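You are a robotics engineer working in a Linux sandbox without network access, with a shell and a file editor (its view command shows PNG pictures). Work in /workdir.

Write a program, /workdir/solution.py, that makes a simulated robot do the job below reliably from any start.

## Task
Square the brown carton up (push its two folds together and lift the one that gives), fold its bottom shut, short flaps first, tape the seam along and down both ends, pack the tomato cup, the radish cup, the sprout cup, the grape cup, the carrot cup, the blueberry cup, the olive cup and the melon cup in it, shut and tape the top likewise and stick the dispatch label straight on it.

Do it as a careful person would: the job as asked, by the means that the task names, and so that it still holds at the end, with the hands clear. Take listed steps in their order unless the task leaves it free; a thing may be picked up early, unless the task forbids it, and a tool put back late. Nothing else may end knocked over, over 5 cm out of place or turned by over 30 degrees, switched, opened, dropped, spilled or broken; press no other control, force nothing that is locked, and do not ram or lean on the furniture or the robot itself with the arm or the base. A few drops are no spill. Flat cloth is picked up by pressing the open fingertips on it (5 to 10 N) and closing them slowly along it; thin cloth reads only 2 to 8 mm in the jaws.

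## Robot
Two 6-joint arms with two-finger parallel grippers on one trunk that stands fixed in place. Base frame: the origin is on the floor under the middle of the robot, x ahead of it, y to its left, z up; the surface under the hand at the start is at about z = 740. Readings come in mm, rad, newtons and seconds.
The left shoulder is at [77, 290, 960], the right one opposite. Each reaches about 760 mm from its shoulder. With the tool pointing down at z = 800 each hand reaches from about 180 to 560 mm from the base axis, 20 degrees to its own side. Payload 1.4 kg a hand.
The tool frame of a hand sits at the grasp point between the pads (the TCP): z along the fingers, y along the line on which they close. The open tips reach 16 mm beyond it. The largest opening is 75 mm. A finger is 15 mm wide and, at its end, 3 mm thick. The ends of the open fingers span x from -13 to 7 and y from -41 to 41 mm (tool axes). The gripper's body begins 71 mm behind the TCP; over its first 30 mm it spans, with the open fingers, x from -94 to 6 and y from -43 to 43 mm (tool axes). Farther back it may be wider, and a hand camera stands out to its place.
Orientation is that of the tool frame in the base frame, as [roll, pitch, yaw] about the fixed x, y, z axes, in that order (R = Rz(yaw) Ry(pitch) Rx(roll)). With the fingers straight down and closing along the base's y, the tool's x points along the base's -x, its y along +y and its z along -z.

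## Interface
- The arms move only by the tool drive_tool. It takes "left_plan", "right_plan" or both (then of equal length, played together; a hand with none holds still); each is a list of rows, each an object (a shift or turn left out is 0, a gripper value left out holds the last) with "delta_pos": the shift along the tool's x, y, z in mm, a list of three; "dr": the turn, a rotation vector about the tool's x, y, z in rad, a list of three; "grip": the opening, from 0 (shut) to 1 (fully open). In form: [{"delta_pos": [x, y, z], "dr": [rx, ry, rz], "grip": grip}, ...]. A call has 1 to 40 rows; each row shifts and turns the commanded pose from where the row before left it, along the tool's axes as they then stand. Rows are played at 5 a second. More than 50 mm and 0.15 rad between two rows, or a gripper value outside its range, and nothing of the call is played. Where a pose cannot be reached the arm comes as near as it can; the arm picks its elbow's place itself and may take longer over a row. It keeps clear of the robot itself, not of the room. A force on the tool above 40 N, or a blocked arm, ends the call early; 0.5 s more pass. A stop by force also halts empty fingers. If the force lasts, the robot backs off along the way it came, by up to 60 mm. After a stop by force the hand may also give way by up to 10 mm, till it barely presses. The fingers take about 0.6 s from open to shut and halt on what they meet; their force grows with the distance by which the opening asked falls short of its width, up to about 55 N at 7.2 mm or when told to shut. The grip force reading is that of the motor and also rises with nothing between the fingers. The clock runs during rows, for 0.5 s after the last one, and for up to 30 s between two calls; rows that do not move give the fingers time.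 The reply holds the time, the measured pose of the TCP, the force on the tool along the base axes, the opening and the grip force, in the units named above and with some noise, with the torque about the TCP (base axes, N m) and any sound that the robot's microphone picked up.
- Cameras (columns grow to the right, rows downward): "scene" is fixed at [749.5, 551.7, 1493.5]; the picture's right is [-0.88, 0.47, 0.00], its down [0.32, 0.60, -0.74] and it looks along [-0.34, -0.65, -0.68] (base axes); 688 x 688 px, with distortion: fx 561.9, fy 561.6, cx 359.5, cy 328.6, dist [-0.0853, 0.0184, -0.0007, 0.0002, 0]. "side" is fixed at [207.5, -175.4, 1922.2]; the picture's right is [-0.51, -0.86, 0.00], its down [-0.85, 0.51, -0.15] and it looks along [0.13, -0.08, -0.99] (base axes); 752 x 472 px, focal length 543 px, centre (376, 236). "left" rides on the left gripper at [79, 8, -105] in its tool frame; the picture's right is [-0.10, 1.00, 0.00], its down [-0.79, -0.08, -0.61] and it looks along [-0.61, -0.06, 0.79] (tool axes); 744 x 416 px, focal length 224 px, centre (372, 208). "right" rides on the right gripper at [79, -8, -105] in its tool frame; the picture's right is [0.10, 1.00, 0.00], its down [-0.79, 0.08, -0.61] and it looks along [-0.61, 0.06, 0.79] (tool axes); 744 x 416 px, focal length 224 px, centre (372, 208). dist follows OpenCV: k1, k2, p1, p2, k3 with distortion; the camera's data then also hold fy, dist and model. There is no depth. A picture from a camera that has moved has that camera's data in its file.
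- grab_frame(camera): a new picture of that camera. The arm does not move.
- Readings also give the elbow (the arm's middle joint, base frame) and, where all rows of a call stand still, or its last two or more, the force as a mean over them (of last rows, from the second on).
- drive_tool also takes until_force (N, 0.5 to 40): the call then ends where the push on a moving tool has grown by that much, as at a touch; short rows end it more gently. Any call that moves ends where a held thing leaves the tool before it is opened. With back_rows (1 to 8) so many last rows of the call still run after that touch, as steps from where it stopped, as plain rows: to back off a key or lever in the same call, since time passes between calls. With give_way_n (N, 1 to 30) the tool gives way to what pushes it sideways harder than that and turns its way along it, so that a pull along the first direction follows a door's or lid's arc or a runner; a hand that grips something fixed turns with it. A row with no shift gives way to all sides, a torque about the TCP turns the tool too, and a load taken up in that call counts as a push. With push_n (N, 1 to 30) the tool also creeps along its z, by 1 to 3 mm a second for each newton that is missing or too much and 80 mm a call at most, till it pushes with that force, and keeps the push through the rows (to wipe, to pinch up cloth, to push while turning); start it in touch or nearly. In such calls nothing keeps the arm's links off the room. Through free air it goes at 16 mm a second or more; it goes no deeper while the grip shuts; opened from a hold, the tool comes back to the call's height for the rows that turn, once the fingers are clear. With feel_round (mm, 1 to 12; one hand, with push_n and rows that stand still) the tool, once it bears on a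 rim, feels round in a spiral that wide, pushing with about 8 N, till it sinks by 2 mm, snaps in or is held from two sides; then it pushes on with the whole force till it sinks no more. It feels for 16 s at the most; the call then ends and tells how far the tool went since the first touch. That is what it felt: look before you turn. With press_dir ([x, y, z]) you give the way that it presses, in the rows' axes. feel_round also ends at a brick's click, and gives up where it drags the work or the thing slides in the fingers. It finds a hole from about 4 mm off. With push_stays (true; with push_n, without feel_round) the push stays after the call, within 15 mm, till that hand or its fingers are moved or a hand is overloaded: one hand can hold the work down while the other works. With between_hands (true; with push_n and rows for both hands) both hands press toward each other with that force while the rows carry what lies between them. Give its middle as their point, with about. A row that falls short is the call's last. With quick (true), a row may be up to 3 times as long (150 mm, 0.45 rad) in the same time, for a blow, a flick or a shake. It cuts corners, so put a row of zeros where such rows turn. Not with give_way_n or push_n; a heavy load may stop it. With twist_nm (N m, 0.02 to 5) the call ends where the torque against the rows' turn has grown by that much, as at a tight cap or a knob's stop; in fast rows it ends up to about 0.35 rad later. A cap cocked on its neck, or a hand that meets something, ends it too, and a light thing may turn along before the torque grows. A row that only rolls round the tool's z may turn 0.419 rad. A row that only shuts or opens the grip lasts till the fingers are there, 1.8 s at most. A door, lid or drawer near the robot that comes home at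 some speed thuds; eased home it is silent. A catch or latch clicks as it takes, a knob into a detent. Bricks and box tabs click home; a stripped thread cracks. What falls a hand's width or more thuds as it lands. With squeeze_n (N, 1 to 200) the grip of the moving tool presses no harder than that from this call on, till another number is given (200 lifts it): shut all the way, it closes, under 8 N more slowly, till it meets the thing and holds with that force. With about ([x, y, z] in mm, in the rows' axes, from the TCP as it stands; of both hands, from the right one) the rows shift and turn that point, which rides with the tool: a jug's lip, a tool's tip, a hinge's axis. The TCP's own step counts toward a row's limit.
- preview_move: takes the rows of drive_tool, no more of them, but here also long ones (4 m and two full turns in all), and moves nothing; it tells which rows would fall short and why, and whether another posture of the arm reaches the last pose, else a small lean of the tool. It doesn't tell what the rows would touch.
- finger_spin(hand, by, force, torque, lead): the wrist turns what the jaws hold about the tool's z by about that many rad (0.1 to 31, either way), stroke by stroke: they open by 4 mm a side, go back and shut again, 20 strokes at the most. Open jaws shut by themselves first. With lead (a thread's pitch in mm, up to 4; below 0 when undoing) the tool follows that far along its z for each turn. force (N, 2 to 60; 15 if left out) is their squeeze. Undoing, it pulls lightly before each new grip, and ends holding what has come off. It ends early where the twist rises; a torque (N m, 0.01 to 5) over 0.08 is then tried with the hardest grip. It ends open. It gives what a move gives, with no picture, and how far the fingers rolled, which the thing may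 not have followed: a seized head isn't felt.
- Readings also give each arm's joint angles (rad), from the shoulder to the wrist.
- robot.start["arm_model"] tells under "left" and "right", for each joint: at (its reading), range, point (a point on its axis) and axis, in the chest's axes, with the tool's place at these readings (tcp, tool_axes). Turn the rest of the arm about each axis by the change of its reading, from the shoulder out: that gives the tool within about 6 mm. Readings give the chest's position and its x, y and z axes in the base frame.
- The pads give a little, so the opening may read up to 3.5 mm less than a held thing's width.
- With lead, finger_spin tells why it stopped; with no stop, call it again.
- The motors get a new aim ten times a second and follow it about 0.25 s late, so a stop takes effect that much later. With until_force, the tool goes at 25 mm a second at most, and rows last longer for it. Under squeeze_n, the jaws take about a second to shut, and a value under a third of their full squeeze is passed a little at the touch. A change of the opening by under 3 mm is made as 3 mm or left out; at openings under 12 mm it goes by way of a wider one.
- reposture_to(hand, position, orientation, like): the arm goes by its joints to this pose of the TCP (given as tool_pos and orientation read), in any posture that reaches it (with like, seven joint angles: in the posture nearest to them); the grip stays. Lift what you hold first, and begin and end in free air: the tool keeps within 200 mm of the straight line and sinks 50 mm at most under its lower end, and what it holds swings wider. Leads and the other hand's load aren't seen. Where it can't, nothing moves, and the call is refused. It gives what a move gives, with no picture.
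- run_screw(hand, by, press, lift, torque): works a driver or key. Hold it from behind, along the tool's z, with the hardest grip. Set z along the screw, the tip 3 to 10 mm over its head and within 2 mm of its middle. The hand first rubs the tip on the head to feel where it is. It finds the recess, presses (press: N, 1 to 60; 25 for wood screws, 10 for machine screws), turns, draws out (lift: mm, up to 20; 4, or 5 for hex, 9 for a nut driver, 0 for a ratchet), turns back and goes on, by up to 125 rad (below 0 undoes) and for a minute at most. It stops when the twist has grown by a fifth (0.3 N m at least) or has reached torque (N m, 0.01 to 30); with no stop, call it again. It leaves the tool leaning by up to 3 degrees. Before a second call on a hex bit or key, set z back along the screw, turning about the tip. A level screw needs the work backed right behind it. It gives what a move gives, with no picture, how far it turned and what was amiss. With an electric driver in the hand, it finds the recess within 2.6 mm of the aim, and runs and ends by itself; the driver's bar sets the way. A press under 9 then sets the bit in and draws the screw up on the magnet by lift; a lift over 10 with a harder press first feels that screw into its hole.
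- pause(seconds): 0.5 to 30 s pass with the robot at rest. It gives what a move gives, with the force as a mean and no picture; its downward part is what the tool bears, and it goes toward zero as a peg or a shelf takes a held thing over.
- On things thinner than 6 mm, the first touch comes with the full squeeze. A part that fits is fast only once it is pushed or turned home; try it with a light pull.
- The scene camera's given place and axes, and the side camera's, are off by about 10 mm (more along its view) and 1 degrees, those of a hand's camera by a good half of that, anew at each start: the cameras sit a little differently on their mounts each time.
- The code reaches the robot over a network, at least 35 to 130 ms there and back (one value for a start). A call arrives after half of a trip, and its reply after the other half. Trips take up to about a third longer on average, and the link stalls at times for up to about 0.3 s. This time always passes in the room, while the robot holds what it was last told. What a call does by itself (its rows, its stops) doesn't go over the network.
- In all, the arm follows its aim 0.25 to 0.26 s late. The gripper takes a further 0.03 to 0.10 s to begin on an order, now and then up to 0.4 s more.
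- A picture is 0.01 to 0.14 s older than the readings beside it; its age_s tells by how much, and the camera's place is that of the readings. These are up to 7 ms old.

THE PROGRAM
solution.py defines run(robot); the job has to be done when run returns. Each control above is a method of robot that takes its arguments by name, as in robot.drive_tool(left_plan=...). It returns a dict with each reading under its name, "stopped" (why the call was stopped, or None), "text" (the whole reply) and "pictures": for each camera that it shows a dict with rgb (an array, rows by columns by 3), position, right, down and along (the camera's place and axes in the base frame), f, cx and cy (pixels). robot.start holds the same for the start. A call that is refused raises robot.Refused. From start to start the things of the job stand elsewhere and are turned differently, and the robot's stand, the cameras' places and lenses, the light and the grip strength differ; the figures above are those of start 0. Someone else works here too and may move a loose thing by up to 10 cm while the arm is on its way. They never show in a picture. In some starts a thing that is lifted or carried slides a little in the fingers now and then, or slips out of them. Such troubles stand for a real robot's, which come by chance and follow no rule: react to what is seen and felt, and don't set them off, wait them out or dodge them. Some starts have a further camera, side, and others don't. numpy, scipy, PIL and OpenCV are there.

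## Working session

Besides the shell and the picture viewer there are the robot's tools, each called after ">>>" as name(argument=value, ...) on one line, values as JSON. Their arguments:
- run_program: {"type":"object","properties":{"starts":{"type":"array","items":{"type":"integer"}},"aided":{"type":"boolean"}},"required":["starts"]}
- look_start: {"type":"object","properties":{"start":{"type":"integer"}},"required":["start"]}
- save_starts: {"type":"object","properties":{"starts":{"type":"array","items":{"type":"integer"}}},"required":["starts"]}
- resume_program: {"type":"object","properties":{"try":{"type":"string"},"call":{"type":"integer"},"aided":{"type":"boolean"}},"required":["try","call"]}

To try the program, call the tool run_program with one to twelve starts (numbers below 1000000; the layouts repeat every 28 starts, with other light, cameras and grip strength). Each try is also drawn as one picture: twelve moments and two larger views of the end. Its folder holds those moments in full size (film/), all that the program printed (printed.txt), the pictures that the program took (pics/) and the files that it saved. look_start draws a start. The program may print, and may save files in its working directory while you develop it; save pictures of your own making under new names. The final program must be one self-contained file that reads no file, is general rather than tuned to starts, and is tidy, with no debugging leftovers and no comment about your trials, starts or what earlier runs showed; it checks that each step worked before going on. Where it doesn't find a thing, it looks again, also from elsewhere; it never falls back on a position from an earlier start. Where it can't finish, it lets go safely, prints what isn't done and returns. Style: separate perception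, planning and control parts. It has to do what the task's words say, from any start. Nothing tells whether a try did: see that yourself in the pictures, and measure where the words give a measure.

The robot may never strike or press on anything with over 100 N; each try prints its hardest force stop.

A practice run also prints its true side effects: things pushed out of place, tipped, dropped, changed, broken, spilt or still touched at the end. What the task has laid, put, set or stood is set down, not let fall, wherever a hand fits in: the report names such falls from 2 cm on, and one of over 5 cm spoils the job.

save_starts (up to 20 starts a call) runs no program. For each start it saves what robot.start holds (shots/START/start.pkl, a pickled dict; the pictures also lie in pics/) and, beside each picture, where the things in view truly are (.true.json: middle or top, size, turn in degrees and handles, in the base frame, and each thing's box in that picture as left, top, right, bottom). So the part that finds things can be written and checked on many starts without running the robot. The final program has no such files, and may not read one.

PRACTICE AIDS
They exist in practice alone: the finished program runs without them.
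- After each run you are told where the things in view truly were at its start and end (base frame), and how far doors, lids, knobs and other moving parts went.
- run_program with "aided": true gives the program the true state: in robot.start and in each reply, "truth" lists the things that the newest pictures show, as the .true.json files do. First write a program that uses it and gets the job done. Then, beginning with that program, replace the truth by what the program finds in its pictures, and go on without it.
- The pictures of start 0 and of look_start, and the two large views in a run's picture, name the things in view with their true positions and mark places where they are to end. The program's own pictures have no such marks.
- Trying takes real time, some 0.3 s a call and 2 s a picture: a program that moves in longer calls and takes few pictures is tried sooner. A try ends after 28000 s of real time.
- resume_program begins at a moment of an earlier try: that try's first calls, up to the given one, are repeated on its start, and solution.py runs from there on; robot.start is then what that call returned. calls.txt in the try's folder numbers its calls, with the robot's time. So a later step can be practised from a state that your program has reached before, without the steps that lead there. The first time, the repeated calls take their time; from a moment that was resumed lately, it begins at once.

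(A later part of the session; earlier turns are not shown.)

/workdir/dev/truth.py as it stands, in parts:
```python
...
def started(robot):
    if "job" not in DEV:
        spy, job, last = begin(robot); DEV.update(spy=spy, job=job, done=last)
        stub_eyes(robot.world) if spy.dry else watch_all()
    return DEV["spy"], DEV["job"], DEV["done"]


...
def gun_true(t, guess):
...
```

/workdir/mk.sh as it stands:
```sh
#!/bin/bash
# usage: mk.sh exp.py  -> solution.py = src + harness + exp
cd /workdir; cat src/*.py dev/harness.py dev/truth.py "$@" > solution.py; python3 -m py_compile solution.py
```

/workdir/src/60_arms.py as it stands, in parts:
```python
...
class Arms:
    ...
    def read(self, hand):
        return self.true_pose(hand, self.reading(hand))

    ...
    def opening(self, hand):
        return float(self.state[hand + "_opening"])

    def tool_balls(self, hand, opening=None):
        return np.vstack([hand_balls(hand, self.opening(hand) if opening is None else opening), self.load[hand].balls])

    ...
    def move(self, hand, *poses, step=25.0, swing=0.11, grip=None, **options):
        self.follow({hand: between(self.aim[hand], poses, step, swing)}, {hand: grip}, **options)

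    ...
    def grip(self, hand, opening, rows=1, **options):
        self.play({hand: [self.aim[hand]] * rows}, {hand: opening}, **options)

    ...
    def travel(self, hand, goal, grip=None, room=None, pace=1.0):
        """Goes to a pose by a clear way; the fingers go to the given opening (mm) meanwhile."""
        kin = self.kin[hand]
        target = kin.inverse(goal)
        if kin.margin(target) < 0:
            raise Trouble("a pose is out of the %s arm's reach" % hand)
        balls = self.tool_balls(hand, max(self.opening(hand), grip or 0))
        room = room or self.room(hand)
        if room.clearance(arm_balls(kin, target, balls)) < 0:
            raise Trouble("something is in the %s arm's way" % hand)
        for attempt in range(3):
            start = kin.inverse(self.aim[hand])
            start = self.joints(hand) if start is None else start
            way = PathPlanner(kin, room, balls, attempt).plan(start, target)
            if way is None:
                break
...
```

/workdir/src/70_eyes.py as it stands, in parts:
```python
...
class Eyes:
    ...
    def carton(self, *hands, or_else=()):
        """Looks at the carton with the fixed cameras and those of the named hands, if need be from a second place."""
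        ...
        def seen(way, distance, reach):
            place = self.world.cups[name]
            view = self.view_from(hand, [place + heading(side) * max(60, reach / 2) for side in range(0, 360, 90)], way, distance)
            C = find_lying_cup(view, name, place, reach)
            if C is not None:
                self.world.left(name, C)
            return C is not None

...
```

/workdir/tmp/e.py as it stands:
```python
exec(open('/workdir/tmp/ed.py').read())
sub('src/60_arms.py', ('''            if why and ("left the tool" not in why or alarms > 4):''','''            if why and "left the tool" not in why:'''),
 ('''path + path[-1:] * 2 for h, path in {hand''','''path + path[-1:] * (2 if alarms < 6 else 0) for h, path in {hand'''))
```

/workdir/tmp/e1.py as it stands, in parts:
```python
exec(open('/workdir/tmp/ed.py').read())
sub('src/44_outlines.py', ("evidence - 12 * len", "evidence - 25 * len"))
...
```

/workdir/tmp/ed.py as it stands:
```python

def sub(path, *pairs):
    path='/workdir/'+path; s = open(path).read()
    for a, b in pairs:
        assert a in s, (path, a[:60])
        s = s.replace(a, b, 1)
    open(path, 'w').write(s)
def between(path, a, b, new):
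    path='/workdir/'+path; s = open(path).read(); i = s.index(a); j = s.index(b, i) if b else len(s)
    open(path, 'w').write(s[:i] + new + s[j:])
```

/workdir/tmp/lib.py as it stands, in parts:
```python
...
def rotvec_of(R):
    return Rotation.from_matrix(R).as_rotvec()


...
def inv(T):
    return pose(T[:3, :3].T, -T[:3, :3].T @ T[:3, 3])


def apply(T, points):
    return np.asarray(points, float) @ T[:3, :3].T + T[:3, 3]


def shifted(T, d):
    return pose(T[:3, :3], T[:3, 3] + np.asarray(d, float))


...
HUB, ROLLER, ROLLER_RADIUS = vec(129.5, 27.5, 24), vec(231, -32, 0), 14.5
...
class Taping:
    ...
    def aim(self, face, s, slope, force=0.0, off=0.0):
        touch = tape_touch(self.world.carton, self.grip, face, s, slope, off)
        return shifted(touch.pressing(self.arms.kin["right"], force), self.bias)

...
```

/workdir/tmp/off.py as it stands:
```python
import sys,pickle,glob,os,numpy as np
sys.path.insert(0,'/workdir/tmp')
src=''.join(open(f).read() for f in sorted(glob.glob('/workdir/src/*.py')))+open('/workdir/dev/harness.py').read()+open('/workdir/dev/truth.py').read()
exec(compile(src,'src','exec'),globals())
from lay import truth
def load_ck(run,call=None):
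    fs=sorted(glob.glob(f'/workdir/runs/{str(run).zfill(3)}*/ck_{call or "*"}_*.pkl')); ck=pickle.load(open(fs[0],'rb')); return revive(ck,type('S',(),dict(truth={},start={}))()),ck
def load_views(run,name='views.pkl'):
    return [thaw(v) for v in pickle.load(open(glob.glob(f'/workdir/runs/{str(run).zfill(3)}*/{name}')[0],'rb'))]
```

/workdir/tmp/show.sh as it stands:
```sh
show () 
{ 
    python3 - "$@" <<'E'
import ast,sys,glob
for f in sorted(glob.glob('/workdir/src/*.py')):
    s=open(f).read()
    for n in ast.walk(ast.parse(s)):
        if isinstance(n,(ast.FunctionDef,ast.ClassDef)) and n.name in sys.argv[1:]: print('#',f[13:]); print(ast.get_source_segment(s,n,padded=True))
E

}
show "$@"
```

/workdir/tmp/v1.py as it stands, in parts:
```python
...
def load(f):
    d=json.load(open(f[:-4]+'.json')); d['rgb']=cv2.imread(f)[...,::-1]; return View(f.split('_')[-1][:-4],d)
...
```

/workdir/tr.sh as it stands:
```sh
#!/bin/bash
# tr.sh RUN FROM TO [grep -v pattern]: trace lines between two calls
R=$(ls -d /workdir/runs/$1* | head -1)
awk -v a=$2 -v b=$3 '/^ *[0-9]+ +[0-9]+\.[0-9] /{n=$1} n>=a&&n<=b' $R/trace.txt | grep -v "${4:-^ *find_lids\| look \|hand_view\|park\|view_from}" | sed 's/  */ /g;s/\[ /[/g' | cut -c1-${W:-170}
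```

```bash
cd /workdir; W=190 ./tr.sh 118_start302 178 232; cat tmp/recs.py | head -60
```

```text
178 397.9 press_long_fla:2836 L[395 -28 1029] e[4 -3 29] a6 F[-4 3 10] o33.3 
179 399.4 press_long_fla:2836 L[415 -26 1008] e[6 -3 30] a6 F[0 0 8] o33.6 
180 400.8 press_long_fla:2836 L[428 -25 981] e[7 -4 26] a5 F[-1 2 6] o33.6 
181 402.0 press_long_fla:2836 L[434 -24 953] e[7 -5 21] a5 F[0 1 5] o33.9 
182 403.6 press_long_fla:2836 L[439 -23 938] e[14 -7 33] a7 F[-3 5 11] o33.3 
184 414.2 shut_long_flap:2843 L[416 -29 1075] e[1 0 0] a1 F[1 1 -2] o34.2 
185 415.8 press_long_fla:2833 L[535 -13 1054] e[3 -1 4] a1 F[-4 3 -1] o34.2 
186 417.5 press_long_fla:2836 L[528 -10 1020] e[2 -1 5] a0 F[-1 0 2] o34.2 
187 418.9 press_long_fla:2836 L[517 -12 1016] e[14 -6 23] a5 F[5 -2 7] o33.6 
188 420.3 press_long_fla:2836 L[499 -14 1015] e[18 -9 33] a8 F[7 -2 9] o33.3 
189 421.5 press_long_fla:2836 L[483 -14 1015] e[18 -7 37] a9 F[4 0 10] o33.3 
190 422.8 press_long_fla:2836 L[465 -15 994] e[15 -6 32] a7 F[-1 -1 9] o33.6 
191 424.2 press_long_fla:2836 L[446 -15 968] e[13 -9 32] a6 F[0 -2 9] o33.6 
192 425.8 press_long_fla:2836 L[438 -16 949] e[17 -15 44] a10 F[1 1 11] o33.3 
193 427.2 press_long_fla:2836 L[438 -16 941] e[22 -19 62] a14 F[0 4 17] o32.6 
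194 428.3 hold_long_flap:2823 L[440 -15 936] e[24 -18 66] a15 F[-2 6 24] o32.3 
 fit_carton 0.81 at [412. -77. 874.] yaw -85 pitch 0 roll 0 skew 93 up [93, 94, 89, 89] low [0, 0, 0, 0]
 true at [413. -78. 874.] yaw -84 pitch -0 roll -0 skew 92 up [95, 94, 90, 90] low [0, 0, 0, 0]
 find_gun [335. -510. 769.] 38
201 445.3 lift_gun:2555 R[367 -485 880] e[0 1 1] a1 F[3 -3 0] o51.8 
202 446.5 lift_gun:2556 R[367 -485 817] e[1 1 3] a1 F[-1 0 2] o51.8 
203 447.3 lift_gun:2557 R[366 -485 814] e[0 1 2] a1 F[-1 0 2] o51.8 
 find_gun [333. -511. 769.] 38 err [-2.4 -1.4 0. ] -0.8
205 449.1 lift_gun:2560 R[365 -485 769] e[-1 0 3] a1 F[-1 0 2] o51.8 
206 450.3 lift_gun:2561 R[366 -485 769] e[-1 0 3] a0 F[-4 3 2] o21.8 
207 452.3 lift_gun:2567 R[364 -487 857] e[-2 -1 -2] a0 F[0 1 -7] o21.8 
208 457.5 start_strip:2876 R[436 -361 1020] e[-1 -2 -2] a1 F[5 -2 -5] o21.8 
209 459.0 roll:2869 R[437 -337 1021] e[2 -4 8] a2 F[2 -2 -1] o26.2 
210 460.4 roll:2869 R[431 -325 1026] e[6 -16 18] a9 F[2 -6 0] o22.1 
211 462.8 roll:2869 R[427 -306 1055] e[3 -8 4] a4 F[3 -1 -7] o22.1 
212 464.7 roll:2869 R[432 -319 1079] e[2 -10 4] a5 F[-4 0 -8] o22.1 
213 466.3 roll:2869 R[439 -328 1088] e[-1 0 2] a1 F[-5 1 -6] o22.4 
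214 468.2 roll:2869 R[438 -321 1107] e[0 -1 1] a0 F[3 -2 -2] o22.4 
215 470.5 roll:2869 R[433 -305 1097] e[0 -4 4] a2 F[2 -2 -1] o22.1 
216 472.5 roll:2869 R[427 -303 1063] e[1 -2 4] a1 F[2 -2 -2] o22.4 
217 475.3 roll:2869 R[426 -250 1074] e[0 0 4] a1 F[-5 -2 -7] o22.4 
218 480.0 roll:2869 R[422 -163 1087] e[-2 -7 -2] a2 F[-3 -5 -5] o22.1 
219 484.8 lay_strip:2893 L[432 133 992] e[5 -2 7] a2 F[4 -3 1] o33.9 
221 496.1 roll:2869 R[423 -43 1105] e[-2 0 2] a2 F[-3 -4 -6] o21.8 
222 499.6 roll:2869 R[419 35 1104] e[-1 -2 2] a2 F[-2 -5 -4] o21.8 
223 502.0 roll:2869 R[409 86 1103] e[-1 -2 4] a2 F[-2 -7 -5] o21.8 
224 503.8 roll:2869 R[402 120 1103] e[-2 -1 6] a3 F[-3 -10 -6] o21.8 
225 505.2 roll:2869 R[400 111 1127] e[-2 2 2] a3 F[3 6 -4] o21.8 
226 507.7 roll:2869 R[402 48 1190] e[-2 0 3] a1 F[3 6 -1] o21.8 
227 509.9 roll:2869 R[406 -6 1225] e[-1 -2 1] a0 F[3 6 0] o21.8 
228 511.1 roll:2869 R[405 -7 1251] e[-2 -3 3] a0 F[-3 -4 -9] o21.8 
229 519.8 leave_gun:2586 R[375 -477 865] e[7 6 6] a4 F[-5 5 -1] o21.4 
230 520.7 anchor right
231 522.5 leave_gun:2587 R[374 -476 775] e[6 7 6] a3 F[-1 -1 0] o21.8 
232 523.3 let_go:2110 R[374 -477 773] e[6 6 4] a3 F[2 -2 0] o21.8 
exec(open('/workdir/tmp/off.py').read())
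def recs(kind):
    for f in sorted(glob.glob(f'/workdir/runs/*/rec_{kind}_*.pkl')):
        r=thaw(pickle.load(open(f,'rb')))
        for v in r['views']: v.rgb=v.rgb.astype(np.float32)
        yield f.split('runs/')[1].replace('_start','s').replace('/rec_'+kind,'')[:-4],r
def draw(v,shapes,col,im=None):
    im=np.clip(v.rgb,0,255).astype(np.uint8)[:,:,::-1].copy() if im is None else im
    for T,h,d in shapes:
        P=apply(T,h*np.array(list(itertools.product((-1,1),repeat=3))))
        for a in range(8):
            for b in (a^1,a^2,a^4):
                if a<b: cv2.polylines(im,[(v.project(np.linspace(P[a],P[b],6))*16-8).astype(np.int32)],False,col,1,cv2.LINE_AA,4)
    return im
def sheet(ims,cols,name='/workdir/tmp/m.png',sc=1):
    ims=[cv2.resize(i,None,fx=sc,fy=sc,interpolation=cv2.INTER_AREA if sc<1 else cv2.INTER_CUBIC) for i in ims]
    H=max(i.shape[0] for i in ims);W=max(i.shape[1] for i in ims); out=np.zeros(((len(ims)+cols-1)//cols*H,cols*W,3),np.uint8)
    for k,i in enumerate(ims): out[k//cols*H:k//cols*H+i.shape[0],k%cols*W:k%cols*W+i.shape[1]]=i
    cv2.imwrite(name,out)
def crop(v,im,pts,size=370):
    p=v.project(pts); lo,hi=p.min(0)-25,p.max(0)+25; c=(lo+hi)/2; s=max(hi-lo)
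    M=np.array([[size/s,0,size/2-c[0]*size/s],[0,size/s,size/2-c[1]*size/s]])
    return cv2.warpAffine(im,M,(size,size),flags=cv2.INTER_CUBIC)
from PIL import Image
def looks(run,a=0,b=9999,cams=None):
    """views of a run, with .world and .truth"""
    R=glob.glob(f'/workdir/runs/{str(run).zfill(3)}*')[0]; rs=[]; out=[]
    with open(R+'/looks.pkl','rb') as f:
        while True:
            try: rs.append(pickle.load(f))
            except EOFError: break
    pics=sorted(glob.glob(R+'/pics/*.png'),key=lambda p:int(os.path.basename(p).split('_')[0]))[-len(rs):]
    for r,p in zip(rs,pics):
        if not a<=r['view']['call']<=b or (cams and r['view']['camera'] not in cams): continue
        r=thaw(r); v=object.__new__(View); v.__dict__.update(r['view']); v.world=r['world']; assert v.camera in p,(p,v.camera)
        v.rgb=np.asarray(Image.open(p).convert('RGB'),np.float32); v.rgb*=200/max(float(np.percentile(v.rgb[::4,::4],98)),5.0); out.append(v)
    return out
View.tint=TABLE_HUES; View.doubt=2.0; View.robot=np.zeros((0,4))
```

```bash
cd /workdir; for r in runs/118_start*; do echo $r; grep -A4 "start_strip:" $r/trace.txt | grep -v "^--" | sed 's/  */ /g;s/\[ /[/g' | awk '{ $2=""; print }' | sed 's/roll:2869 R\[[^]]*\]//; s/start_strip:2876/\nS/' | tr '\n' '|' | sed 's/| [0-9]* *|S/\n   S/g' | cut -c1-330; echo; done 2>&1 | head -70; ls runs/118_start302; cat src/35_things.py | sed -n '/^GUN\|^ROLLER\|gun/,+1p' | head -60
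```

```text
runs/118_start298
251  |S R[429 -359 1021] e[2 -1 -1] a1 F[3 -2 -3] o21.8|252   e[1 1 -2] a1 F[4 -2 -4] o21.8|253   e[4 -16 5] a7 F[-2 -6 -3] o21.8|254   e[4 -17 2] a6 F[0 -6 -8] o21.8 heard: rip|255   e[5 -16 1] a7 F[-1 -3 -8] o21.8 heard: rip|335  |S R[430 -366 1019] e[2 0 -3] a1 F[6 -3 -5] o21.8|336   e[3 -1 -2] a1 F[3 -2 -2] o21.8|337   e[7 -

runs/118_start299
292  |S R[416 -362 1031] e[2 -1 9] a2 F[3 -7 0] o25.2|293  anchor right|294   e[3 -1 16] a4 F[3 -3 -1] o0.0|295  withdraw:2119 L[398 15 1062] e[-4 5 59] a17 F[3 -5 -2] o34.2|296  let_go:2110 R[413 -336 1011] e[0 -1 -2] a1 F[2 0 -2] o0.0|

runs/118_start300
271  |S R[428 -370 1021] e[0 -1 0] a1 F[-2 -1 0] o21.8|272   e[1 0 1] a0 F[0 -1 -6] o21.8|273   e[4 -15 5] a8 F[0 -6 -1] o21.8|274   e[3 -15 1] a7 F[2 -6 -8] o21.8 heard: rip|275   e[4 -14 1] a7 F[1 -3 -9] o21.8 heard: rip|357  |S R[432 -369 1019] e[0 -2 -2] a1 F[4 -3 -2] o21.8|358   e[0 -1 -2] a0 F[4 -3 -3] o21.8|359   e[4 -16 

runs/118_start301
220  |S R[419 -362 1020] e[-1 -1 -2] a1 F[5 -3 -5] o21.8|221   e[-1 0 1] a1 F[5 -3 -5] o21.8|222   e[2 -17 5] a7 F[3 -8 -2] o21.8|223   e[1 -16 3] a7 F[0 -6 -9] o21.8 heard: rip|224   e[2 -16 3] a7 F[-3 -3 -6] o21.8 heard: rip|304  |S R[431 -368 1021] e[-2 -3 -1] a1 F[1 -1 -8] o21.8|305   e[-3 -1 2] a0 F[2 -2 -6] o21.8|306   e[1

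runs/118_start302
208  |S R[436 -361 1020] e[-1 -2 -2] a1 F[5 -2 -5] o21.8|209   e[2 -4 8] a2 F[2 -2 -1] o26.2|210   e[6 -16 18] a9 F[2 -6 0] o22.1|211   e[3 -8 4] a4 F[3 -1 -7] o22.1|212   e[2 -10 4] a5 F[-4 0 -8] o22.1|

runs/118_start303
270  |S R[424 -361 1020] e[-1 -1 -2] a0 F[5 -2 -5] o21.8|271   e[-2 0 -3] a1 F[4 -1 -4] o21.8|272   e[1 -17 0] a7 F[-3 -6 0] o21.8|273   e[1 -18 -2] a7 F[0 -6 -8] o21.8 heard: rip|274   e[2 -16 0] a7 F[3 -6 -5] o21.8 heard: rip|354  |S R[442 -367 1018] e[-1 -1 -3] a0 F[5 -2 -4] o21.8|355   e[0 -2 -1] a0 F[2 -3 -4] o21.8|356   e[

runs/118_start304
264  |S R[435 -361 1021] e[1 -2 0] a1 F[4 -3 -4] o21.9|265   e[1 -2 0] a0 F[2 -2 -5] o21.9|266   e[4 -17 7] a7 F[0 -7 -1] o21.9|267   e[4 -17 4] a7 F[1 -6 -7] o21.9 heard: rip|268   e[4 -16 3] a7 F[-1 -3 -9] o21.9 heard: rip|348  |S R[440 -368 1020] e[1 -3 -2] a1 F[4 -3 -6] o21.9|349   e[2 -2 0] a0 F[0 0 0] o21.9|350   e[6 -18 5

runs/118_start305
274  |S R[433 -363 1021] e[0 -2 -1] a0 F[4 -3 -3] o21.8|275   e[0 -1 3] a0 F[5 -2 -6] o21.8|276   e[5 -16 6] a7 F[5 -8 -3] o21.8|277   e[4 -16 3] a6 F[1 -5 -8] o21.8 heard: rip|278   e[4 -16 3] a6 F[-2 -1 -8] o21.8 heard: rip|358  |S R[436 -365 1020] e[2 -2 -1] a0 F[3 -2 -3] o21.8|359   e[2 -1 0] a0 F[4 -2 -6] o21.8|360   e[5 -1

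runs/118_start306
365  |S R[476 -285 1022] e[1 0 1] a1 F[5 -1 -4] o21.8|366   e[0 0 0] a1 F[1 -1 -5] o21.8|367   e[10 -16 8] a8 F[-2 -6 -3] o21.8|368   e[9 -16 6] a8 F[0 -6 -8] o21.8 heard: rip|369   e[10 -15 5] a8 F[1 -3 -7] o21.8 heard: rip|

runs/118_start307
243  |S R[425 -356 1019] e[1 -2 -2] a1 F[5 -4 -4] o21.8|244   e[1 -1 0] a0 F[4 -2 -5] o21.8|245   e[6 -17 6] a7 F[1 -6 -1] o21.8|246   e[5 -16 3] a7 F[0 -7 -8] o21.8 heard: rip|247   e[5 -16 2] a7 F[-4 -2 -8] o21.8 heard: rip|329  |S R[433 -368 1019] e[2 -2 -3] a1 F[4 -2 -4] o21.8|330   e[2 -2 0] a1 F[5 -3 -6] o21.8|331   e[6 -1

runs/118_start308
313  |S R[425 -368 1021] e[-1 -2 -1] a1 F[0 0 0] o21.8|314   e[-1 -1 0] a0 F[3 -2 -4] o21.8|315   e[4 -17 6] a7 F[3 -6 -8] o21.8|316   e[4 -17 3] a7 F[0 -6 -9] o21.8 heard: rip|317   e[3 -17 2] a7 F[2 -3 -8] o21.8 heard: rip|364  |S R[433 -373 1022] e[0 -4 0] a1 F[4 -3 -5] o21.8|365   e[0 -2 2] a0 F[4 -3 -4] o21.8|366   e[4 -16 

runs/118_start309
272  |S R[439 -359 1018] e[1 -1 -3] a1 F[5 -3 -4] o21.8|273   e[2 1 -5] a1 F[4 -2 -4] o21.8|274   e[5 -16 3] a7 F[4 -7 -6] o21.8|275   e[4 -14 0] a7 F[2 -7 -8] o21.8 heard: rip|276   e[5 -14 -1] a7 F[2 -4 -8] o21.8 heard: rip|356  |S R[436 -366 1016] e[1 -1 -5] a1 F[4 -3 -4] o21.8|357   e[1 0 -2] a0 F[4 -2 -6] o21.8|358   e[4 -1

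calls.txt
ck_136_square_up.pkl
ck_150_stand_up.pkl
ck_59_survey.pkl
ck_77_ready_gun.pkl
film
film.png
looks.pkl
moments.pkl
pics
printed.txt
solution.py
trace.txt
GUN_HEIGHT, GUN_WEIGHT, GUN_CENTRE = 29.0, 4.0, vec(95, 15, 0)
GUN_BALLS = np.array([[-45, 0, 0, 22], [-15, 0, 0, 22], [128, 26, 0, 52], [100, 50, 0, 30], [154, 50, 0, 30],
def gun_load(grip):
    return Load("tape gun", 15, grip, GUN_BALLS, GUN_WEIGHT, GUN_CENTRE)
def gun_shapes(G):
    return [box(G, [60, 12, 20]), drum(G @ pose(None, [128, 26, 2]), 55, 30), drum(G @ pose(None, ROLLER), 15, 28),
    """The gun's handle, and its hub as a twelve-sided plate."""
    hub = [box(G @ pose(turn(Z, way), HUB), [34.7, 9.3, 0.5]) for way in range(0, 180, 30)]
        self.cups, self.carton, self.gun, self.label, self.leaflet = {}, None, None, None, []
        self.table, self.packed, self.fallen = None, [], {}
        if name == "tape gun":
            self.gun = None
        if name == "tape gun":
            self.gun = pose(turn(Z, bearing(T[:3, 0])), flat(T[:3, 3]) + Z * (TABLE + GUN_HEIGHT))
        if self.gun is not None:
            out["gun"] = gun_shapes(self.gun)
```

```bash
cd /workdir; cat dev/x10.py; grep -n "def " dev/truth.py dev/harness.py; sed -n '/^def gun_true/,/^def /p;/^def peek/,/^def /p' dev/truth.py dev/harness.py; sed -n '/^GUN_HEIGHT/,/^def gun_load/p;/^TAPING_GRIP\|^CARRY_GRIP/p' src/35_things.py src/52_grips.py; bash tmp/show.sh find_gun gun_faces
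```

```text
def run(robot):
    spy, job, last = started(robot)
    top = last == "pack"
    site = shifted(job.site, X * 20) @ pose(turn(Z, 2)) if top else job.site
    w = job.world
    for n in w.packed: w.taken(n)
    if abs(yaw_to(w.carton.T, site)) < 90: w.carton = w.carton.turned_round()
    job.shove(job.folding.steer, site @ pose(turn(Z, 64)), 30, 15); peek(job, "mid %d" % spy.calls)
    job.shove(job.folding.steer, site, 18, 5); peek(job, "end %d" % spy.calls)
    for d in ([25, 0, 8], [0, 0, 0], [-20, 25, -8], [0, 0, 0]):
        job.shove(job.folding.steer, nudged(site, d), 12, 4); peek(job, "%s %d" % (d, spy.calls))
    job.tape(False)
    print("taped")
dev/truth.py:5:def log(*a): print("     ", *a, file=DEV["spy"].log, flush=True)
dev/truth.py:7:def look_with_truth(self, camera):
dev/truth.py:18:def seen(views):
dev/truth.py:24:def true_carton(t, belief):
dev/truth.py:35:        def model(x): return c0.but(pose(rot(np.radians(x[3:6])) @ c0.T[:3, :3], c0.T[:3, 3] + x[:3]), c0.skew + x[6])
dev/truth.py:36:        def res(x):
dev/truth.py:55:def show(c):
dev/truth.py:60:def peek(job, tag="", cams=("scene", "side")):
dev/truth.py:68:def watch(name, report):
dev/truth.py:70:    def g(*a, **k):
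dev/truth.py:78:def report_carton(r, views, *beliefs):
dev/truth.py:84:def report_pose(key, where):
dev/truth.py:85:    def report(G, views, *a):
dev/truth.py:91:def watch_all():
dev/truth.py:98:def stub_eyes(w):
dev/truth.py:100:    def survey(self):
dev/truth.py:111:def started(robot):
dev/truth.py:118:def with_moment(f):
dev/truth.py:119:    def g(self, *a, **k):
dev/truth.py:127:def steps(robot, until=None):
dev/truth.py:140:def why(kin, T, room, tool_balls, skip=None):
dev/truth.py:150:def gun_true(t, guess):
dev/truth.py:151:    def G(p): return pose(rot(p[3:]) @ guess[:3, :3], guess[:3, 3] + p[:3])
dev/truth.py:152:    def res(p):
dev/truth.py:159:def watch_tape(cams=("scene",)):
dev/truth.py:161:    def roll(self, *st, **k):
dev/truth.py:172:def cups_in(job):
dev/truth.py:180:def both_logged(self, *a, **k):
dev/truth.py:186:def travel_logged(self, hand, goal, grip=None, room=None, pace=1.0):
dev/harness.py:10:    def __init__(self, robot):
dev/harness.py:13:    def note(self, r):
dev/harness.py:16:    def grab_frame(self, camera):
dev/harness.py:21:    def pause(self, **k):
dev/harness.py:23:    def reposture_to(self, **k):
dev/harness.py:25:    def drive_tool(self, **k):
dev/harness.py:43:def signature(state):
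dev/harness.py:47:def checkpoint(job, name):
dev/harness.py:54:def moment(job):
dev/harness.py:62:def snapshot(job, name):
dev/harness.py:71:def records(path):
dev/harness.py:78:def pickle_free(o):
dev/harness.py:87:def thaw(o):
dev/harness.py:95:def ck_robot():
dev/harness.py:100:def revive(ck, spy):
dev/harness.py:109:def begin(robot):
dev/harness.py:116:        def off(t, sig): return abs(t - robot.start["t"]) + norm(np.subtract(sig, signature(robot.start)[0]))
dev/harness.py:128:def true_cups(spy):
def peek(job, tag="", cams=("scene", "side")):
    """Prints the true carton."""
    if DEV["spy"].dry: return job.world.carton
    c = true_carton(seen([v for v in map(job.arms.look, cams) if v]), DEV.get("peeked") or job.world.carton); print("  ", tag, show(c)); DEV["peeked"] = c
    return c



def watch(name, report):
def gun_true(t, guess):
    def G(p): return pose(rot(p[3:]) @ guess[:3, :3], guess[:3, 3] + p[:3])
    def res(p):
        g = G(p); u = g[:3, 0]
        return np.r_[g[:3, 3] - t['handles'][0], apply(g, [93.2, 17.5, 0]) - t['centre'], wrap(bearing(u) - t['yaw']) * min(1, norm(u[:2]) * 3 + 0.2),
                     math.degrees(math.acos(g[2, 2])) - t['tilt'], p[3:] * 3]
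    return G(least_squares(res, np.zeros(6), x_scale=[1, 1, 1, .01, .01, .01]).x)


def watch_tape(cams=("scene",)):
GUN_HEIGHT, GUN_WEIGHT, GUN_CENTRE = 29.0, 4.0, vec(95, 15, 0)
GUN_BALLS = np.array([[-45, 0, 0, 22], [-15, 0, 0, 22], [128, 26, 0, 52], [100, 50, 0, 30], [154, 50, 0, 30],
                      [128, 55, 0, 30], [150, 2, 0, 30], [95, 2, 0, 30], [185, -10, 0, 28], [212, -18, 14, 16],
                      [212, -18, -14, 16], [231, -32, 14, 14], [231, -32, -14, 14]]
                     + [[x, y, -20, 9] for x, y in ((72, -38), (112, -38), (152, -38), (192, -38), (228, 18))], float)


class Load:
    """What a hand holds: the least opening that it leaves, the grip and the balls that cover it in its own frame, its
    weight and where that acts. All is kept in the tool's frame."""

    def __init__(self, name, width=0.0, grip=np.eye(4), balls=np.zeros((0, 4)), weight=0.0, centre=(0, 0, 0)):
        self.name, self.width, self.weight, self.frame = name, width, weight, inv(grip)
        self.balls, self.centre = placed(self.frame, balls), apply(self.frame, centre)


NO_LOAD, FLAP_LOAD = Load(None), Load("carton", 1.2)


def gun_load(grip):
CARRY_GRIP = pose(axes_zy(-Z, Y), [15, 0, 0])
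TAPING_GRIP = pose(axes_zy(-Z, -Y), [40, 0, 0])
# 46_finding.py
def find_gun(views, guess=None):
    """The tape gun that lies on the table, by its red handle and the red hub of its roll."""
    handle, hub = (Plan(views, red_plastic, TABLE + GUN_HEIGHT + up, *around(guess)) for up in (8, HUB[2]))
    G, score = handle.best(lambda yaw: np.minimum(
        handle.means(oblong(60, 10, (5, 0)), yaw, 70) - handle.means(oblong(60, 22, hollow=12), yaw, 90),
        hub.means(lambda x, y: np.hypot(x - HUB[0], y - HUB[1]) < 32, yaw, 170)), range(-180, 180, 4))
    G[2, 3] = TABLE + GUN_HEIGHT
    x, share, _ = fit_shapes([Outline(view, red_plastic) for view in views], lambda x: red_parts(nudged(G, x)),
                             vec(8, 8, 4), (14, 8, 5))
    return nudged(G, x) if score > 0.4 and share > 0.45 else None
```

```bash
cd /workdir; cat src/70_eyes.py
```

```text
# ======================================================== control: looking

UNSEEN = [box(pose(None, [880, 0, 860]), [260, 900, 150])]
OVERVIEWS = {"left": [(430, 250), (520, 0), (330, 480), (680, 300)], "right": [(430, -450), (520, -150), (330, -650), (620, -500)]}


class Eyes:
    """Takes the cameras to where they see a thing, and keeps the world up to date."""

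    def __init__(self, arms):
        self.arms, self.world, self.views = arms, arms.world, []

    def fixed_views(self):
        return [view for view in map(self.arms.look, ("scene", "side")) if view]

    def hand_view(self, hand, points, eye):
        arms = self.arms
        for seed in (1, 2):
            try:
                arms.travel(hand, plan_view(arms.kin[hand], hand, arms.room(hand), arms.tool_balls(hand), points, eye,
                                            arms.joints(hand), seed))
                break
            except Slip:
                raise
            except Trouble:
                continue
        return arms.look(hand)

    def view_from(self, hand, points, way, distance):
        """A picture from a direction whose y counts toward the hand's own side."""
        return self.hand_view(hand, points, np.mean(points, axis=0) + unit(vec(*way) * vec(1, SIDE[hand], 1)) * distance)

    def overview(self, hand, spot):
        self.arms.park(OTHER[hand])
        return self.view_from(hand, [vec(*spot, TABLE) + heading(way) * 130 for way in range(0, 360, 90)], (-0.25, 0.1, 1), 400)

    def calibrate(self):
        """Each hand looks at the lids in many postures."""
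        arms, calibration = self.arms, self.arms.calibration
        for hand in HANDS:
            arms.park(OTHER[hand])
            done = []
            for count, main in ((3, True), (6, True), (3, False)):
                self.world.cups = {name: p - Z * CUP_HEIGHT for name, p in calibration.lids.items()}
                lids = np.array(list(calibration.lids.values()))
                grouped = np.linalg.norm(lids - np.median(lids, axis=0), axis=1) < 450
                lids = lids[grouped if main else ~grouped & (lids[:, 1] * SIDE[hand] > 0)]
                stops = len(lids) and plan_survey(arms.kin[hand], hand, arms.room(hand), arms.tool_balls(hand), lids, count, done, len(done))
                while stops:
                    done.append(stops.pop(int(np.argmin(np.linalg.norm(np.array(stops) - arms.joints(hand), axis=1)))))
                    with contextlib.suppress(Trouble):
                        arms.travel(hand, arms.kin[hand].forward(done[-1]))
                    calibration.add(arms.look(hand))
                calibration.solve()
                arms.recalibrated()

    def take_stock(self):
        """Finds the things in all pictures so far. Gives the names of those that are missing."""
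        world, calibration = self.world, self.arms.calibration
        calibration.refine()
        self.arms.recalibrated()
        views = calibration.views
        world.cups = {name: p - Z * CUP_HEIGHT for name, p in calibration.lids.items()}
        world.carton, world.gun = find_flat_carton(views), find_gun(views)
        if world.carton is not None:
            world.table = find_table(views, world.carton)
            world.label, world.leaflet = find_label(views, world.table), find_leaflet(views, world.table) or UNSEEN
        things = {"carton": world.carton, "tape gun": world.gun, "label": world.label}
        return [name for name in things if things[name] is None] + [name + " cup" for name in LID_COLOURS if name not in world.cups]

    def survey(self):
        arms, calibration = self.arms, self.arms.calibration
        self.world.leaflet = UNSEEN
        for hand in HANDS:
            arms.park(hand)
        for view in self.fixed_views():
            calibration.add(view)
        for hand in HANDS:
            for spot in OVERVIEWS[hand][:2]:
                calibration.add(self.overview(hand, spot))
        if len(calibration.lids) < 3:
            raise Trouble("the cups are not to be seen")
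        self.calibrate()
        if self.take_stock():
            for hand in HANDS:
                for spot in OVERVIEWS[hand][2:]:
                    calibration.add(self.overview(hand, spot))
            missing = self.take_stock()
            if missing:
                raise Trouble("not found: " + ", ".join(missing))

    def note_cups(self, view, *names):
        """Takes from a picture the places of the named cups on the table, and of others that have been moved."""
        world, found = self.world, find_lids(view)
        unseen = [foot for name, foot in world.cups.items() if name not in found and name not in world.fallen]
        found = {name: lid for name, lid in found.items() if all(norm(flat(lid - foot)) > 20 for foot in unseen)}
        for name, lid in found.items():
            standing = name in world.cups and name not in world.packed and name not in world.fallen
            if name in names or (standing and norm(flat(lid - world.cups[name])) > 4 * view.doubt):
                world.cups[name] = lid - Z * CUP_HEIGHT
        return found

    def fit(self, views, or_else=()):
        """Takes the carton from pictures; it may be as believed, or as one of the others. False if it is neither."""
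        beliefs = [self.world.carton, *or_else]
        carton, share = fit_carton(views, *beliefs)
        if share < 0.75:
            aside = [belief.but(nudged(belief.T, [*heading(way)[:2] * 60, 0])) for belief in beliefs for way in range(0, 360, 60)]
            carton, share = fit_carton(views, carton, *aside)
        if share > 0.6:
            self.world.carton = carton
        return share > 0.6

    def carton(self, *hands, or_else=()):
        """Looks at the carton with the fixed cameras and those of the named hands, if need be from a second place."""
        points = corners(self.world.carton.shapes())[::5]
        for way in ((-0.3, 0.55, 0.78), (-0.45, 0.3, 0.85)):
            self.views = [self.view_from(hand, points, way, 400) for hand in hands] + self.fixed_views()
            for view in self.views:
                self.note_cups(view)
            if self.fit(self.views, or_else):
                return self.world.carton
        raise Trouble("the carton is not as it should be")

    def taped(self):
        """Whether the carton, just seen, has tape along its seam and down its right wall."""
        carton = self.world.carton
        wall = self.view_from("right", apply(carton.T, [[HALF_LENGTH, 0, 0], [HALF_LENGTH, 0, HALF_HEIGHT]]), (-0.3, 0.8, 0.5), 230)
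        return not (tape_cover([*self.views, wall], carton) < [0.85, 0.6]).any()

    def gun(self):
        for way, distance in (((-0.25, 0, 1), 290), ((-0.3, 0.4, 0.85), 380), ((-0.1, -0.2, 1), 450)):
            view = self.view_from("right", apply(self.world.gun, [[-60, 0, 0], [130, 65, 20], [165, 0, 20]]), way, distance)
            found = find_gun([view] + (self.fixed_views() if distance > 300 else []), self.world.gun if distance < 400 else None)
            if found is not None:
                moved, self.world.gun = gap(found, self.world.gun)[0], found
                if moved < 120 or distance > 400:
                    return found
        raise Trouble("the tape gun is not to be seen")

    def label(self):
        L = self.world.label
        for back, up in ((70, 200), (40, 300)):
            view = self.hand_view("right", corners(feeder_shapes(L)), L[:3, 3] - L[:3, 1] * back + Z * up)
            found = find_label([view], self.world.table, L)
            if found is not None:
                self.world.label = found
                return found
        raise Trouble("the label is not on its feeder")

    def stuck_label(self):
        spot = label_spot(self.world.carton)
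        return find_stuck_label([self.view_from("left", corners([box(spot, [60, 80, 0])]), (-0.25, 0.3, 1), 260)], spot)

    def cup(self, hand, name):
        """Where a cup stands on the table, or None if it is not seen standing near its last place. It is looked at
        steeply, as from aside the lid of a lying cup can pass for that of a standing one."""
        world, misses = self.world, 0
        for _ in range(4):
            lid = world.cups[name] + Z * CUP_HEIGHT
            back = unit(flat(self.arms.kin[hand].base - lid))
            eye = lid + (back * 60 + cross(back, Z) * 60 + Z * 330 if misses else back * 130 + Z * 250)
            if name not in self.note_cups(self.hand_view(hand, [lid + heading(way) * 40 for way in (0, 120, 240)], eye), name):
                misses += 1
            elif norm(flat(world.cups[name] - lid)) < 30:
                world.fallen.pop(name, None)
                return world.cups[name]
            if misses == 2:
                break
        return None

    def still_there(self, hand, name):
        """Whether a hand that hovers over a cup sees it where it was."""
        foot, view = self.world.cups[name], self.arms.look(hand)
        self.note_cups(view)
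        lid = locate_lid(view, name, foot + Z * CUP_HEIGHT, 12)
        return lid is not None and norm(flat(lid - foot)) < 8 and norm(self.world.cups[name] - foot) < 5

    def fallen_cup(self, hand, name):
        """The frame of a cup that lies near its last place. Once found, it is looked at from close by."""
        def seen(way, distance, reach):
            place = self.world.cups[name]
            view = self.view_from(hand, [place + heading(side) * max(60, reach / 2) for side in range(0, 360, 90)], way, distance)
            C = find_lying_cup(view, name, place, reach)
            if C is not None:
                self.world.left(name, C)
            return C is not None

        for way, distance, reach in (((-0.25, 0.1, 1), 340, 160), ((-0.1, 0.3, 1), 400, 260), ((-0.3, -0.2, 1), 440, 360)):
            if seen(way, distance, reach) and seen(way, 270, 40):
                return self.world.fallen[name]
        raise Trouble("the %s cup is not to be seen" % name)

    def inside(self, aside):
        """The left hand looks into the carton from above."""
        world, T = self.world, self.world.carton.T
        rim = apply(T, [[x, y, 60] for x in (-110, 110) for y in (-70, 70)])
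        view = self.hand_view("left", rim, apply(T, [aside, 0, FLOOR + 400]))
        self.fit([view] + self.fixed_views())
        return view

    def packed_cup(self, name):
        """Where a cup stands in the carton. The places of the others are noted too."""
        world = self.world
        for aside, reach in ((0, 30), (-60, 55), (60, 80)):
            view = self.inside(aside)
            lids = {cup: locate_lid(view, cup, world.cups[cup] + Z * CUP_HEIGHT, reach if cup == name else 30) for cup in world.packed}
            world.cups.update({cup: lid - Z * CUP_HEIGHT for cup, lid in lids.items() if lid is not None})
            if lids[name] is not None:
                return world.cups[name]
        raise Trouble("the %s cup does not stand in the carton" % name)
```

```bash
cd /workdir; W=190 ./tr.sh 118_start299 284 312; sed -n 25,42p dev/harness.py; sed -n 109,127p dev/harness.py; sed -n 1,22p dev/truth.py; sed -n 111,139p dev/truth.py; grep -n "^29[0-5]\|^ *29[0-5]" runs/118_start299/calls.txt | cut -c1-200
```

```text
 find_gun [334. -581. 769.] 29
285 553.5 lift_gun:2555 R[369 -560 881] e[0 2 2] a0 F[-3 5 -1] o51.9 
286 554.7 lift_gun:2556 R[368 -559 816] e[0 2 2] a0 F[1 0 2] o51.9 
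287 555.5 lift_gun:2557 R[368 -561 813] e[-1 3 1] a0 F[-5 4 1] o51.9 
 find_gun [334. -582. 769.] 29 err [-0.6 -1.7 0. ] -0.7
289 557.1 lift_gun:2560 R[369 -561 769] e[0 2 2] a0 F[-1 0 2] o51.9 
290 558.3 lift_gun:2561 R[370 -560 769] e[1 3 2] a0 F[0 -1 3] o21.8 
291 560.3 lift_gun:2567 R[369 -560 859] e[0 2 0] a0 F[1 -1 -7] o21.8 
292 565.6 start_strip:2876 R[416 -362 1031] e[2 -1 9] a2 F[3 -7 0] o25.2 
293 566.2 anchor right
294 567.6 roll:2869 R[416 -337 1030] e[3 -1 16] a4 F[3 -3 -1] o0.0 
295 571.4 withdraw:2119 L[398 15 1062] e[-4 5 59] a17 F[3 -5 -2] o34.2 
296 572.2 let_go:2110 R[413 -336 1011] e[0 -1 -2] a1 F[2 0 -2] o0.0 
297 573.3 let_go:2111 R[414 -336 1011] e[1 -1 -3] a1 F[0 1 2] o15.1 
301 583.1 anchor left
 fit_carton 0.92 at [408. -81. 874.] yaw -89 pitch 0 roll 0 skew 93 up [95, 93, 52, 53] low [0, 0, 0, 0]
 true at [409. -81. 874.] yaw -89 pitch -0 roll 0 skew 92 up [95, 93, 53, 52] low [0, 0, 0, 0]
 find_gun None
 find_gun None
    def drive_tool(self, **k):
        r = self.r.drive_tool(**k); self.calls += 1; self.t = r["t"]
        f = sys._getframe(1)
        while f.f_code.co_name in ("drive", "g", "play", "follow", "move", "both", "grip", "settle", "travel", "travel_logged", "both_logged") and f.f_back: f = f.f_back
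        s = "%3d %5.1f %-16s" % (self.calls, r["t"], "%s:%d" % (f.f_code.co_name[:14], f.f_lineno))
        keep = self.arms.state; self.arms.state = r
        for h in HANDS:
            if h + "_plan" in k:
                T = self.arms.read(h); A = self.arms.aim[h]
                s += " %s%s e%s a%.0f F%s o%.1f" % (h[0].upper(), np.round(T[:3, 3]).astype(int), np.round(T[:3, 3] - A[:3, 3]).astype(int), math.degrees(gap(T, A)[1]), np.round(r[h + "_ft_force"]).astype(int), r[h + "_opening"])
        self.arms.state = keep
        extra = [l for l in r["text"].split("\n") if l.strip() and not l.startswith(("t:", "left_", "right_", "stops so", "stopped in", "chest", "left joints", "right joints", "truth", "hardest"))]
        s += " " + (r["stopped"] or "")[:80] + " | ".join(extra)[:130]
        print(s, file=self.log, flush=True)
        if r["stopped"] and "until" not in " ".join(k): print(s[:27], r["stopped"][:60])
        return r


def begin(robot):
    """A new job, or the one saved at the moment that is resumed. Also gives the name of the last step done."""
    spy = Spy(robot); last = None
    if spy.dry and robot.ck: job, last = revive(robot.ck, spy), robot.ck["name"]
    elif robot.start["t"] < 0.01: job = Job(spy)
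    else:
        cks = [pickle.load(open(f, "rb")) for f in sorted(glob.glob("/workdir/runs/*/ck_*.pkl"))[::-1]]
        def off(t, sig): return abs(t - robot.start["t"]) + norm(np.subtract(sig, signature(robot.start)[0]))
        ck = min(cks, key=lambda c: off(c["t"], c["sig"][0])); best = off(ck["t"], ck["sig"][0])
        for f in sorted(glob.glob("/workdir/runs/*/moments.pkl"))[::-1]:
            if best < 2.5: break
            for t, sig, blob in records(f):
                if off(t, sig) < best + 1e-6: best, ck = off(t, sig), pickle.loads(blob)
        print("resumed at", ck["calls"], "off %.1f" % best)
        job, last = revive(ck, spy), ck["name"]
    spy.arms = job.arms
    return spy, job, last




# ------------------------------------------------------------- dev: logging against the truth
DEV = {}
def log(*a): print("     ", *a, file=DEV["spy"].log, flush=True)
_look = Arms.look
def look_with_truth(self, camera):
    v = _look(self, camera)
    if v:
        v.truth, v.call = dict(self.robot.fresh), self.robot.calls
        if not self.robot.dry:
            meta = {k: x for k, x in v.__dict__.items() if k != "rgb"}
            with open("looks.pkl", "ab") as f: pickle.dump(pickle_free(dict(view=meta, world=self.world)), f)
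    return v
Arms.look = look_with_truth


def seen(views):
    out = {}
    for v in views: out.update(getattr(v, "truth", {}))
    return out

def started(robot):
    if "job" not in DEV:
        spy, job, last = begin(robot); DEV.update(spy=spy, job=job, done=last)
        stub_eyes(robot.world) if spy.dry else watch_all()
    return DEV["spy"], DEV["job"], DEV["done"]


def with_moment(f):
    def g(self, *a, **k):
        if "job" in DEV: moment(DEV["job"])
        return f(self, *a, **k)
    g.__name__ = f.__name__
    return g
for _n in ("drive", "look", "pause", "anchor"): setattr(Arms, _n, with_moment(getattr(Arms, _n)))


def steps(robot, until=None):
    spy, job, last = started(robot)
    names = [f.__name__ for _, f in job.steps()]
    for name in names[names.index(last) + 1 if last in names else 0:]:
        log("=====", name)
        try: getattr(job, name)()
        except Trouble as e: print("FAILED in", name, "call", spy.calls, e); log(traceback.format_exc()); DEV["failed"] = True; break
        except Exception: print("FAILED in", name, "call", spy.calls, "".join(traceback.format_exc().splitlines(True)[-7:])); DEV["failed"] = True; break
        DEV["done"] = name; checkpoint(job, name)
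        if name == until: break
    return spy, job


290:290 558.3 s drive_tool
291:291 560.3 s drive_tool
292:292 565.6 s drive_tool
293:293 566.2 s reposture_to
294:294 567.6 s drive_tool
295:295 571.4 s drive_tool
```

```bash
cd /workdir; python3 - <<'E'
exec(open('/workdir/tmp/ed.py').read())
sub('src/60_arms.py',("""        balls = self.tool_balls(hand, max(self.opening(hand), grip or 0))
""","""        if grip is not None and grip < self.opening(hand) - 10:
            self.grip(hand, grip)
        balls = self.tool_balls(hand, max(self.opening(hand), grip or 0))
"""))
E
cat > dev/x11.py <<'E'


def gun_in_hand(job, tag):
    a = job.arms; vs = [v for v in map(a.look, ("right", "scene")) if v]
    t = seen(vs).get("tape gun") or next(v for k, v in seen(vs).items() if "gun" in k)
    G0 = a.read("right") @ a.load["right"].frame; G = gun_true(t, G0); D = inv(G0) @ G
    print(tag, "gun in its frame: shift", D[:3, 3].round(1), "turn", np.degrees(rotvec_of(D[:3, :3])).round(1), "roller", apply(G, ROLLER).round(), "thought", apply(G0, ROLLER).round(), "o", a.opening("right"))


def run(robot):
    spy, job, last = started(robot)
    gun_in_hand(job, "now")
    a = job.arms; print(job.world.carton.T[:3, 3])
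    a.move("right", shifted(a.aim["right"], -Y * 40 + Z * 30), step=10)
    gun_in_hand(job, "off")
E
./mk.sh dev/x11.py; ls runs | tail -3
```

```text
118_start307
118_start308
118_start309
```

>>> resume_program(try="118_start302", call=208, aided=true)

```text
start 302: the program ran to its end; ended at 460 s after 5 calls; force stops 0; side effects: cup gun is still touched; cup carton back bottom is still touched; cup carton front bottom is still touched; picture: runs/119_start302/film.png
truly, at the start (base frame, mm): brown carton middle [393.0, 63.0, 742.0], turned -86.0 degrees; tomato cup middle [442.0, 456.0, 770.0], turned 161.0 degrees; brown carton inside top [351.0, 60.0, 828.0], turned -86.0 degrees; radish cup middle [458.0, -539.0, 770.0], turned -125.0 degrees; sprout cup middle [308.0, 353.0, 770.0], turned -139.0 degrees; grape cup middle [743.0, 318.0, 770.0], turned -127.0 degrees; carrot cup middle [571.0, 315.0, 770.0], turned -84.0 degrees; blueberry cup middle [494.0, 286.0, 770.0], turned -88.0 degrees; olive cup middle [412.0, 361.0, 770.0], turned -63.0 degrees; melon cup middle [525.0, 440.0, 770.0], turned -104.0 degrees; dispatch label middle [584.0, -497.0, 815.0], turned -110.0 degrees; brown carton back bottom flap middle [314.0, -113.0, 752.0], turned to 0.0 degrees (shut 90.0, open 0.0); brown carton front bottom flap middle [302.0, 57.0, 742.0], turned to 0.0 degrees (shut 90.0, open 0.0); brown carton left bottom flap middle [303.0, 97.0, 749.0], turned to 0.0 degrees (shut 90.0, open 0.0); brown carton right bottom flap middle [321.0, -153.0, 745.0], turned to -0.0 degrees (shut 90.0, open 0.0); brown carton back wall middle [406.0, -106.0, 752.0], turned to 178.0 degrees (shut 90.0, open 0.0)
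truly, at the end (base frame, mm): brown carton middle [328.0, -91.0, 874.0], turned -84.0 degrees; tomato cup middle [442.0, 456.0, 770.0], turned 161.0 degrees; brown carton inside top [414.0, -82.0, 916.0], turned -84.0 degrees; radish cup middle [458.0, -539.0, 770.0], turned -125.0 degrees; sprout cup middle [308.0, 353.0, 770.0], turned -139.0 degrees; grape cup middle [743.0, 318.0, 770.0], turned -127.0 degrees; carrot cup middle [571.0, 315.0, 770.0], turned -84.0 degrees; blueberry cup middle [494.0, 286.0, 770.0], turned -88.0 degrees; olive cup middle [412.0, 361.0, 770.0], turned -63.0 degrees; melon cup middle [525.0, 440.0, 770.0], turned -104.0 degrees; dispatch label middle [584.0, -497.0, 815.0], turned -110.0 degrees; brown carton left bottom flap middle [407.0, 5.0, 914.0], turned to 95.2 degrees (shut 90.0, open 0.0); brown carton back bottom flap middle [457.0, -71.0, 922.0], turned to 89.6 degrees (shut 90.0, open 0.0); red tape gun middle [439.0, -392.0, 996.0], turned 93.0 degrees; brown carton back wall middle [500.0, -67.0, 873.0], turned to 87.9 degrees (shut 90.0, open 0.0); brown carton left wall middle [401.0, 48.0, 874.0], turned to 92.1 degrees (shut 90.0, open 0.0)
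truly, parts that move: brown carton back bottom flap turns from 90 (shut) to 0 (open) degrees: 0 at the start, -8.8 to 90.4 on the way, 89.6 at the end; brown carton front bottom flap turns from 90 (shut) to 0 (open) degrees: 0 at the start, 0 to 90.7 on the way, 90.4 at the end; brown carton left bottom flap turns from 90 (shut) to 0 (open) degrees: 0 at the start, 0 to 156.5 on the way, 95.2 at the end; brown carton right bottom flap turns from 90 (shut) to 0 (open) degrees: -0 at the start, -0 to 158 on the way, 96.2 at the end; brown carton back wall turns from 90 (shut) to 0 (open) degrees: 178 at the start, 45 to 178 on the way, 87.9 at the end; brown carton left wall turns from 90 (shut) to 0 (open) degrees: 2 at the start, 2 to 119.9 on the way, 92.1 at the end; brown carton left top flap turns from 90 (shut) to 0 (open) degrees: 0 at the start, 0 to 3.1 on the way, 1.2 at the end; brown carton front top flap turns from 90 (shut) to 0 (open) degrees: 0 at the start, 0 to 0 on the way, 0 at the end
resumed at 208 off 1.0
now gun in its frame: shift [-1.5 -0.3  0.2] turn [ 0.9  0.8 -0.3] roller [ 429. -250.  863.] thought [ 425. -251.  861.] o 21.8
[411.8 -76.9 874. ]
off gun in its frame: shift [ 2.6 -1.9 -1. ] turn [0.1 0.7 0. ] roller [ 432. -290.  892.] thought [ 428. -293.  893.] o 21.8
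```

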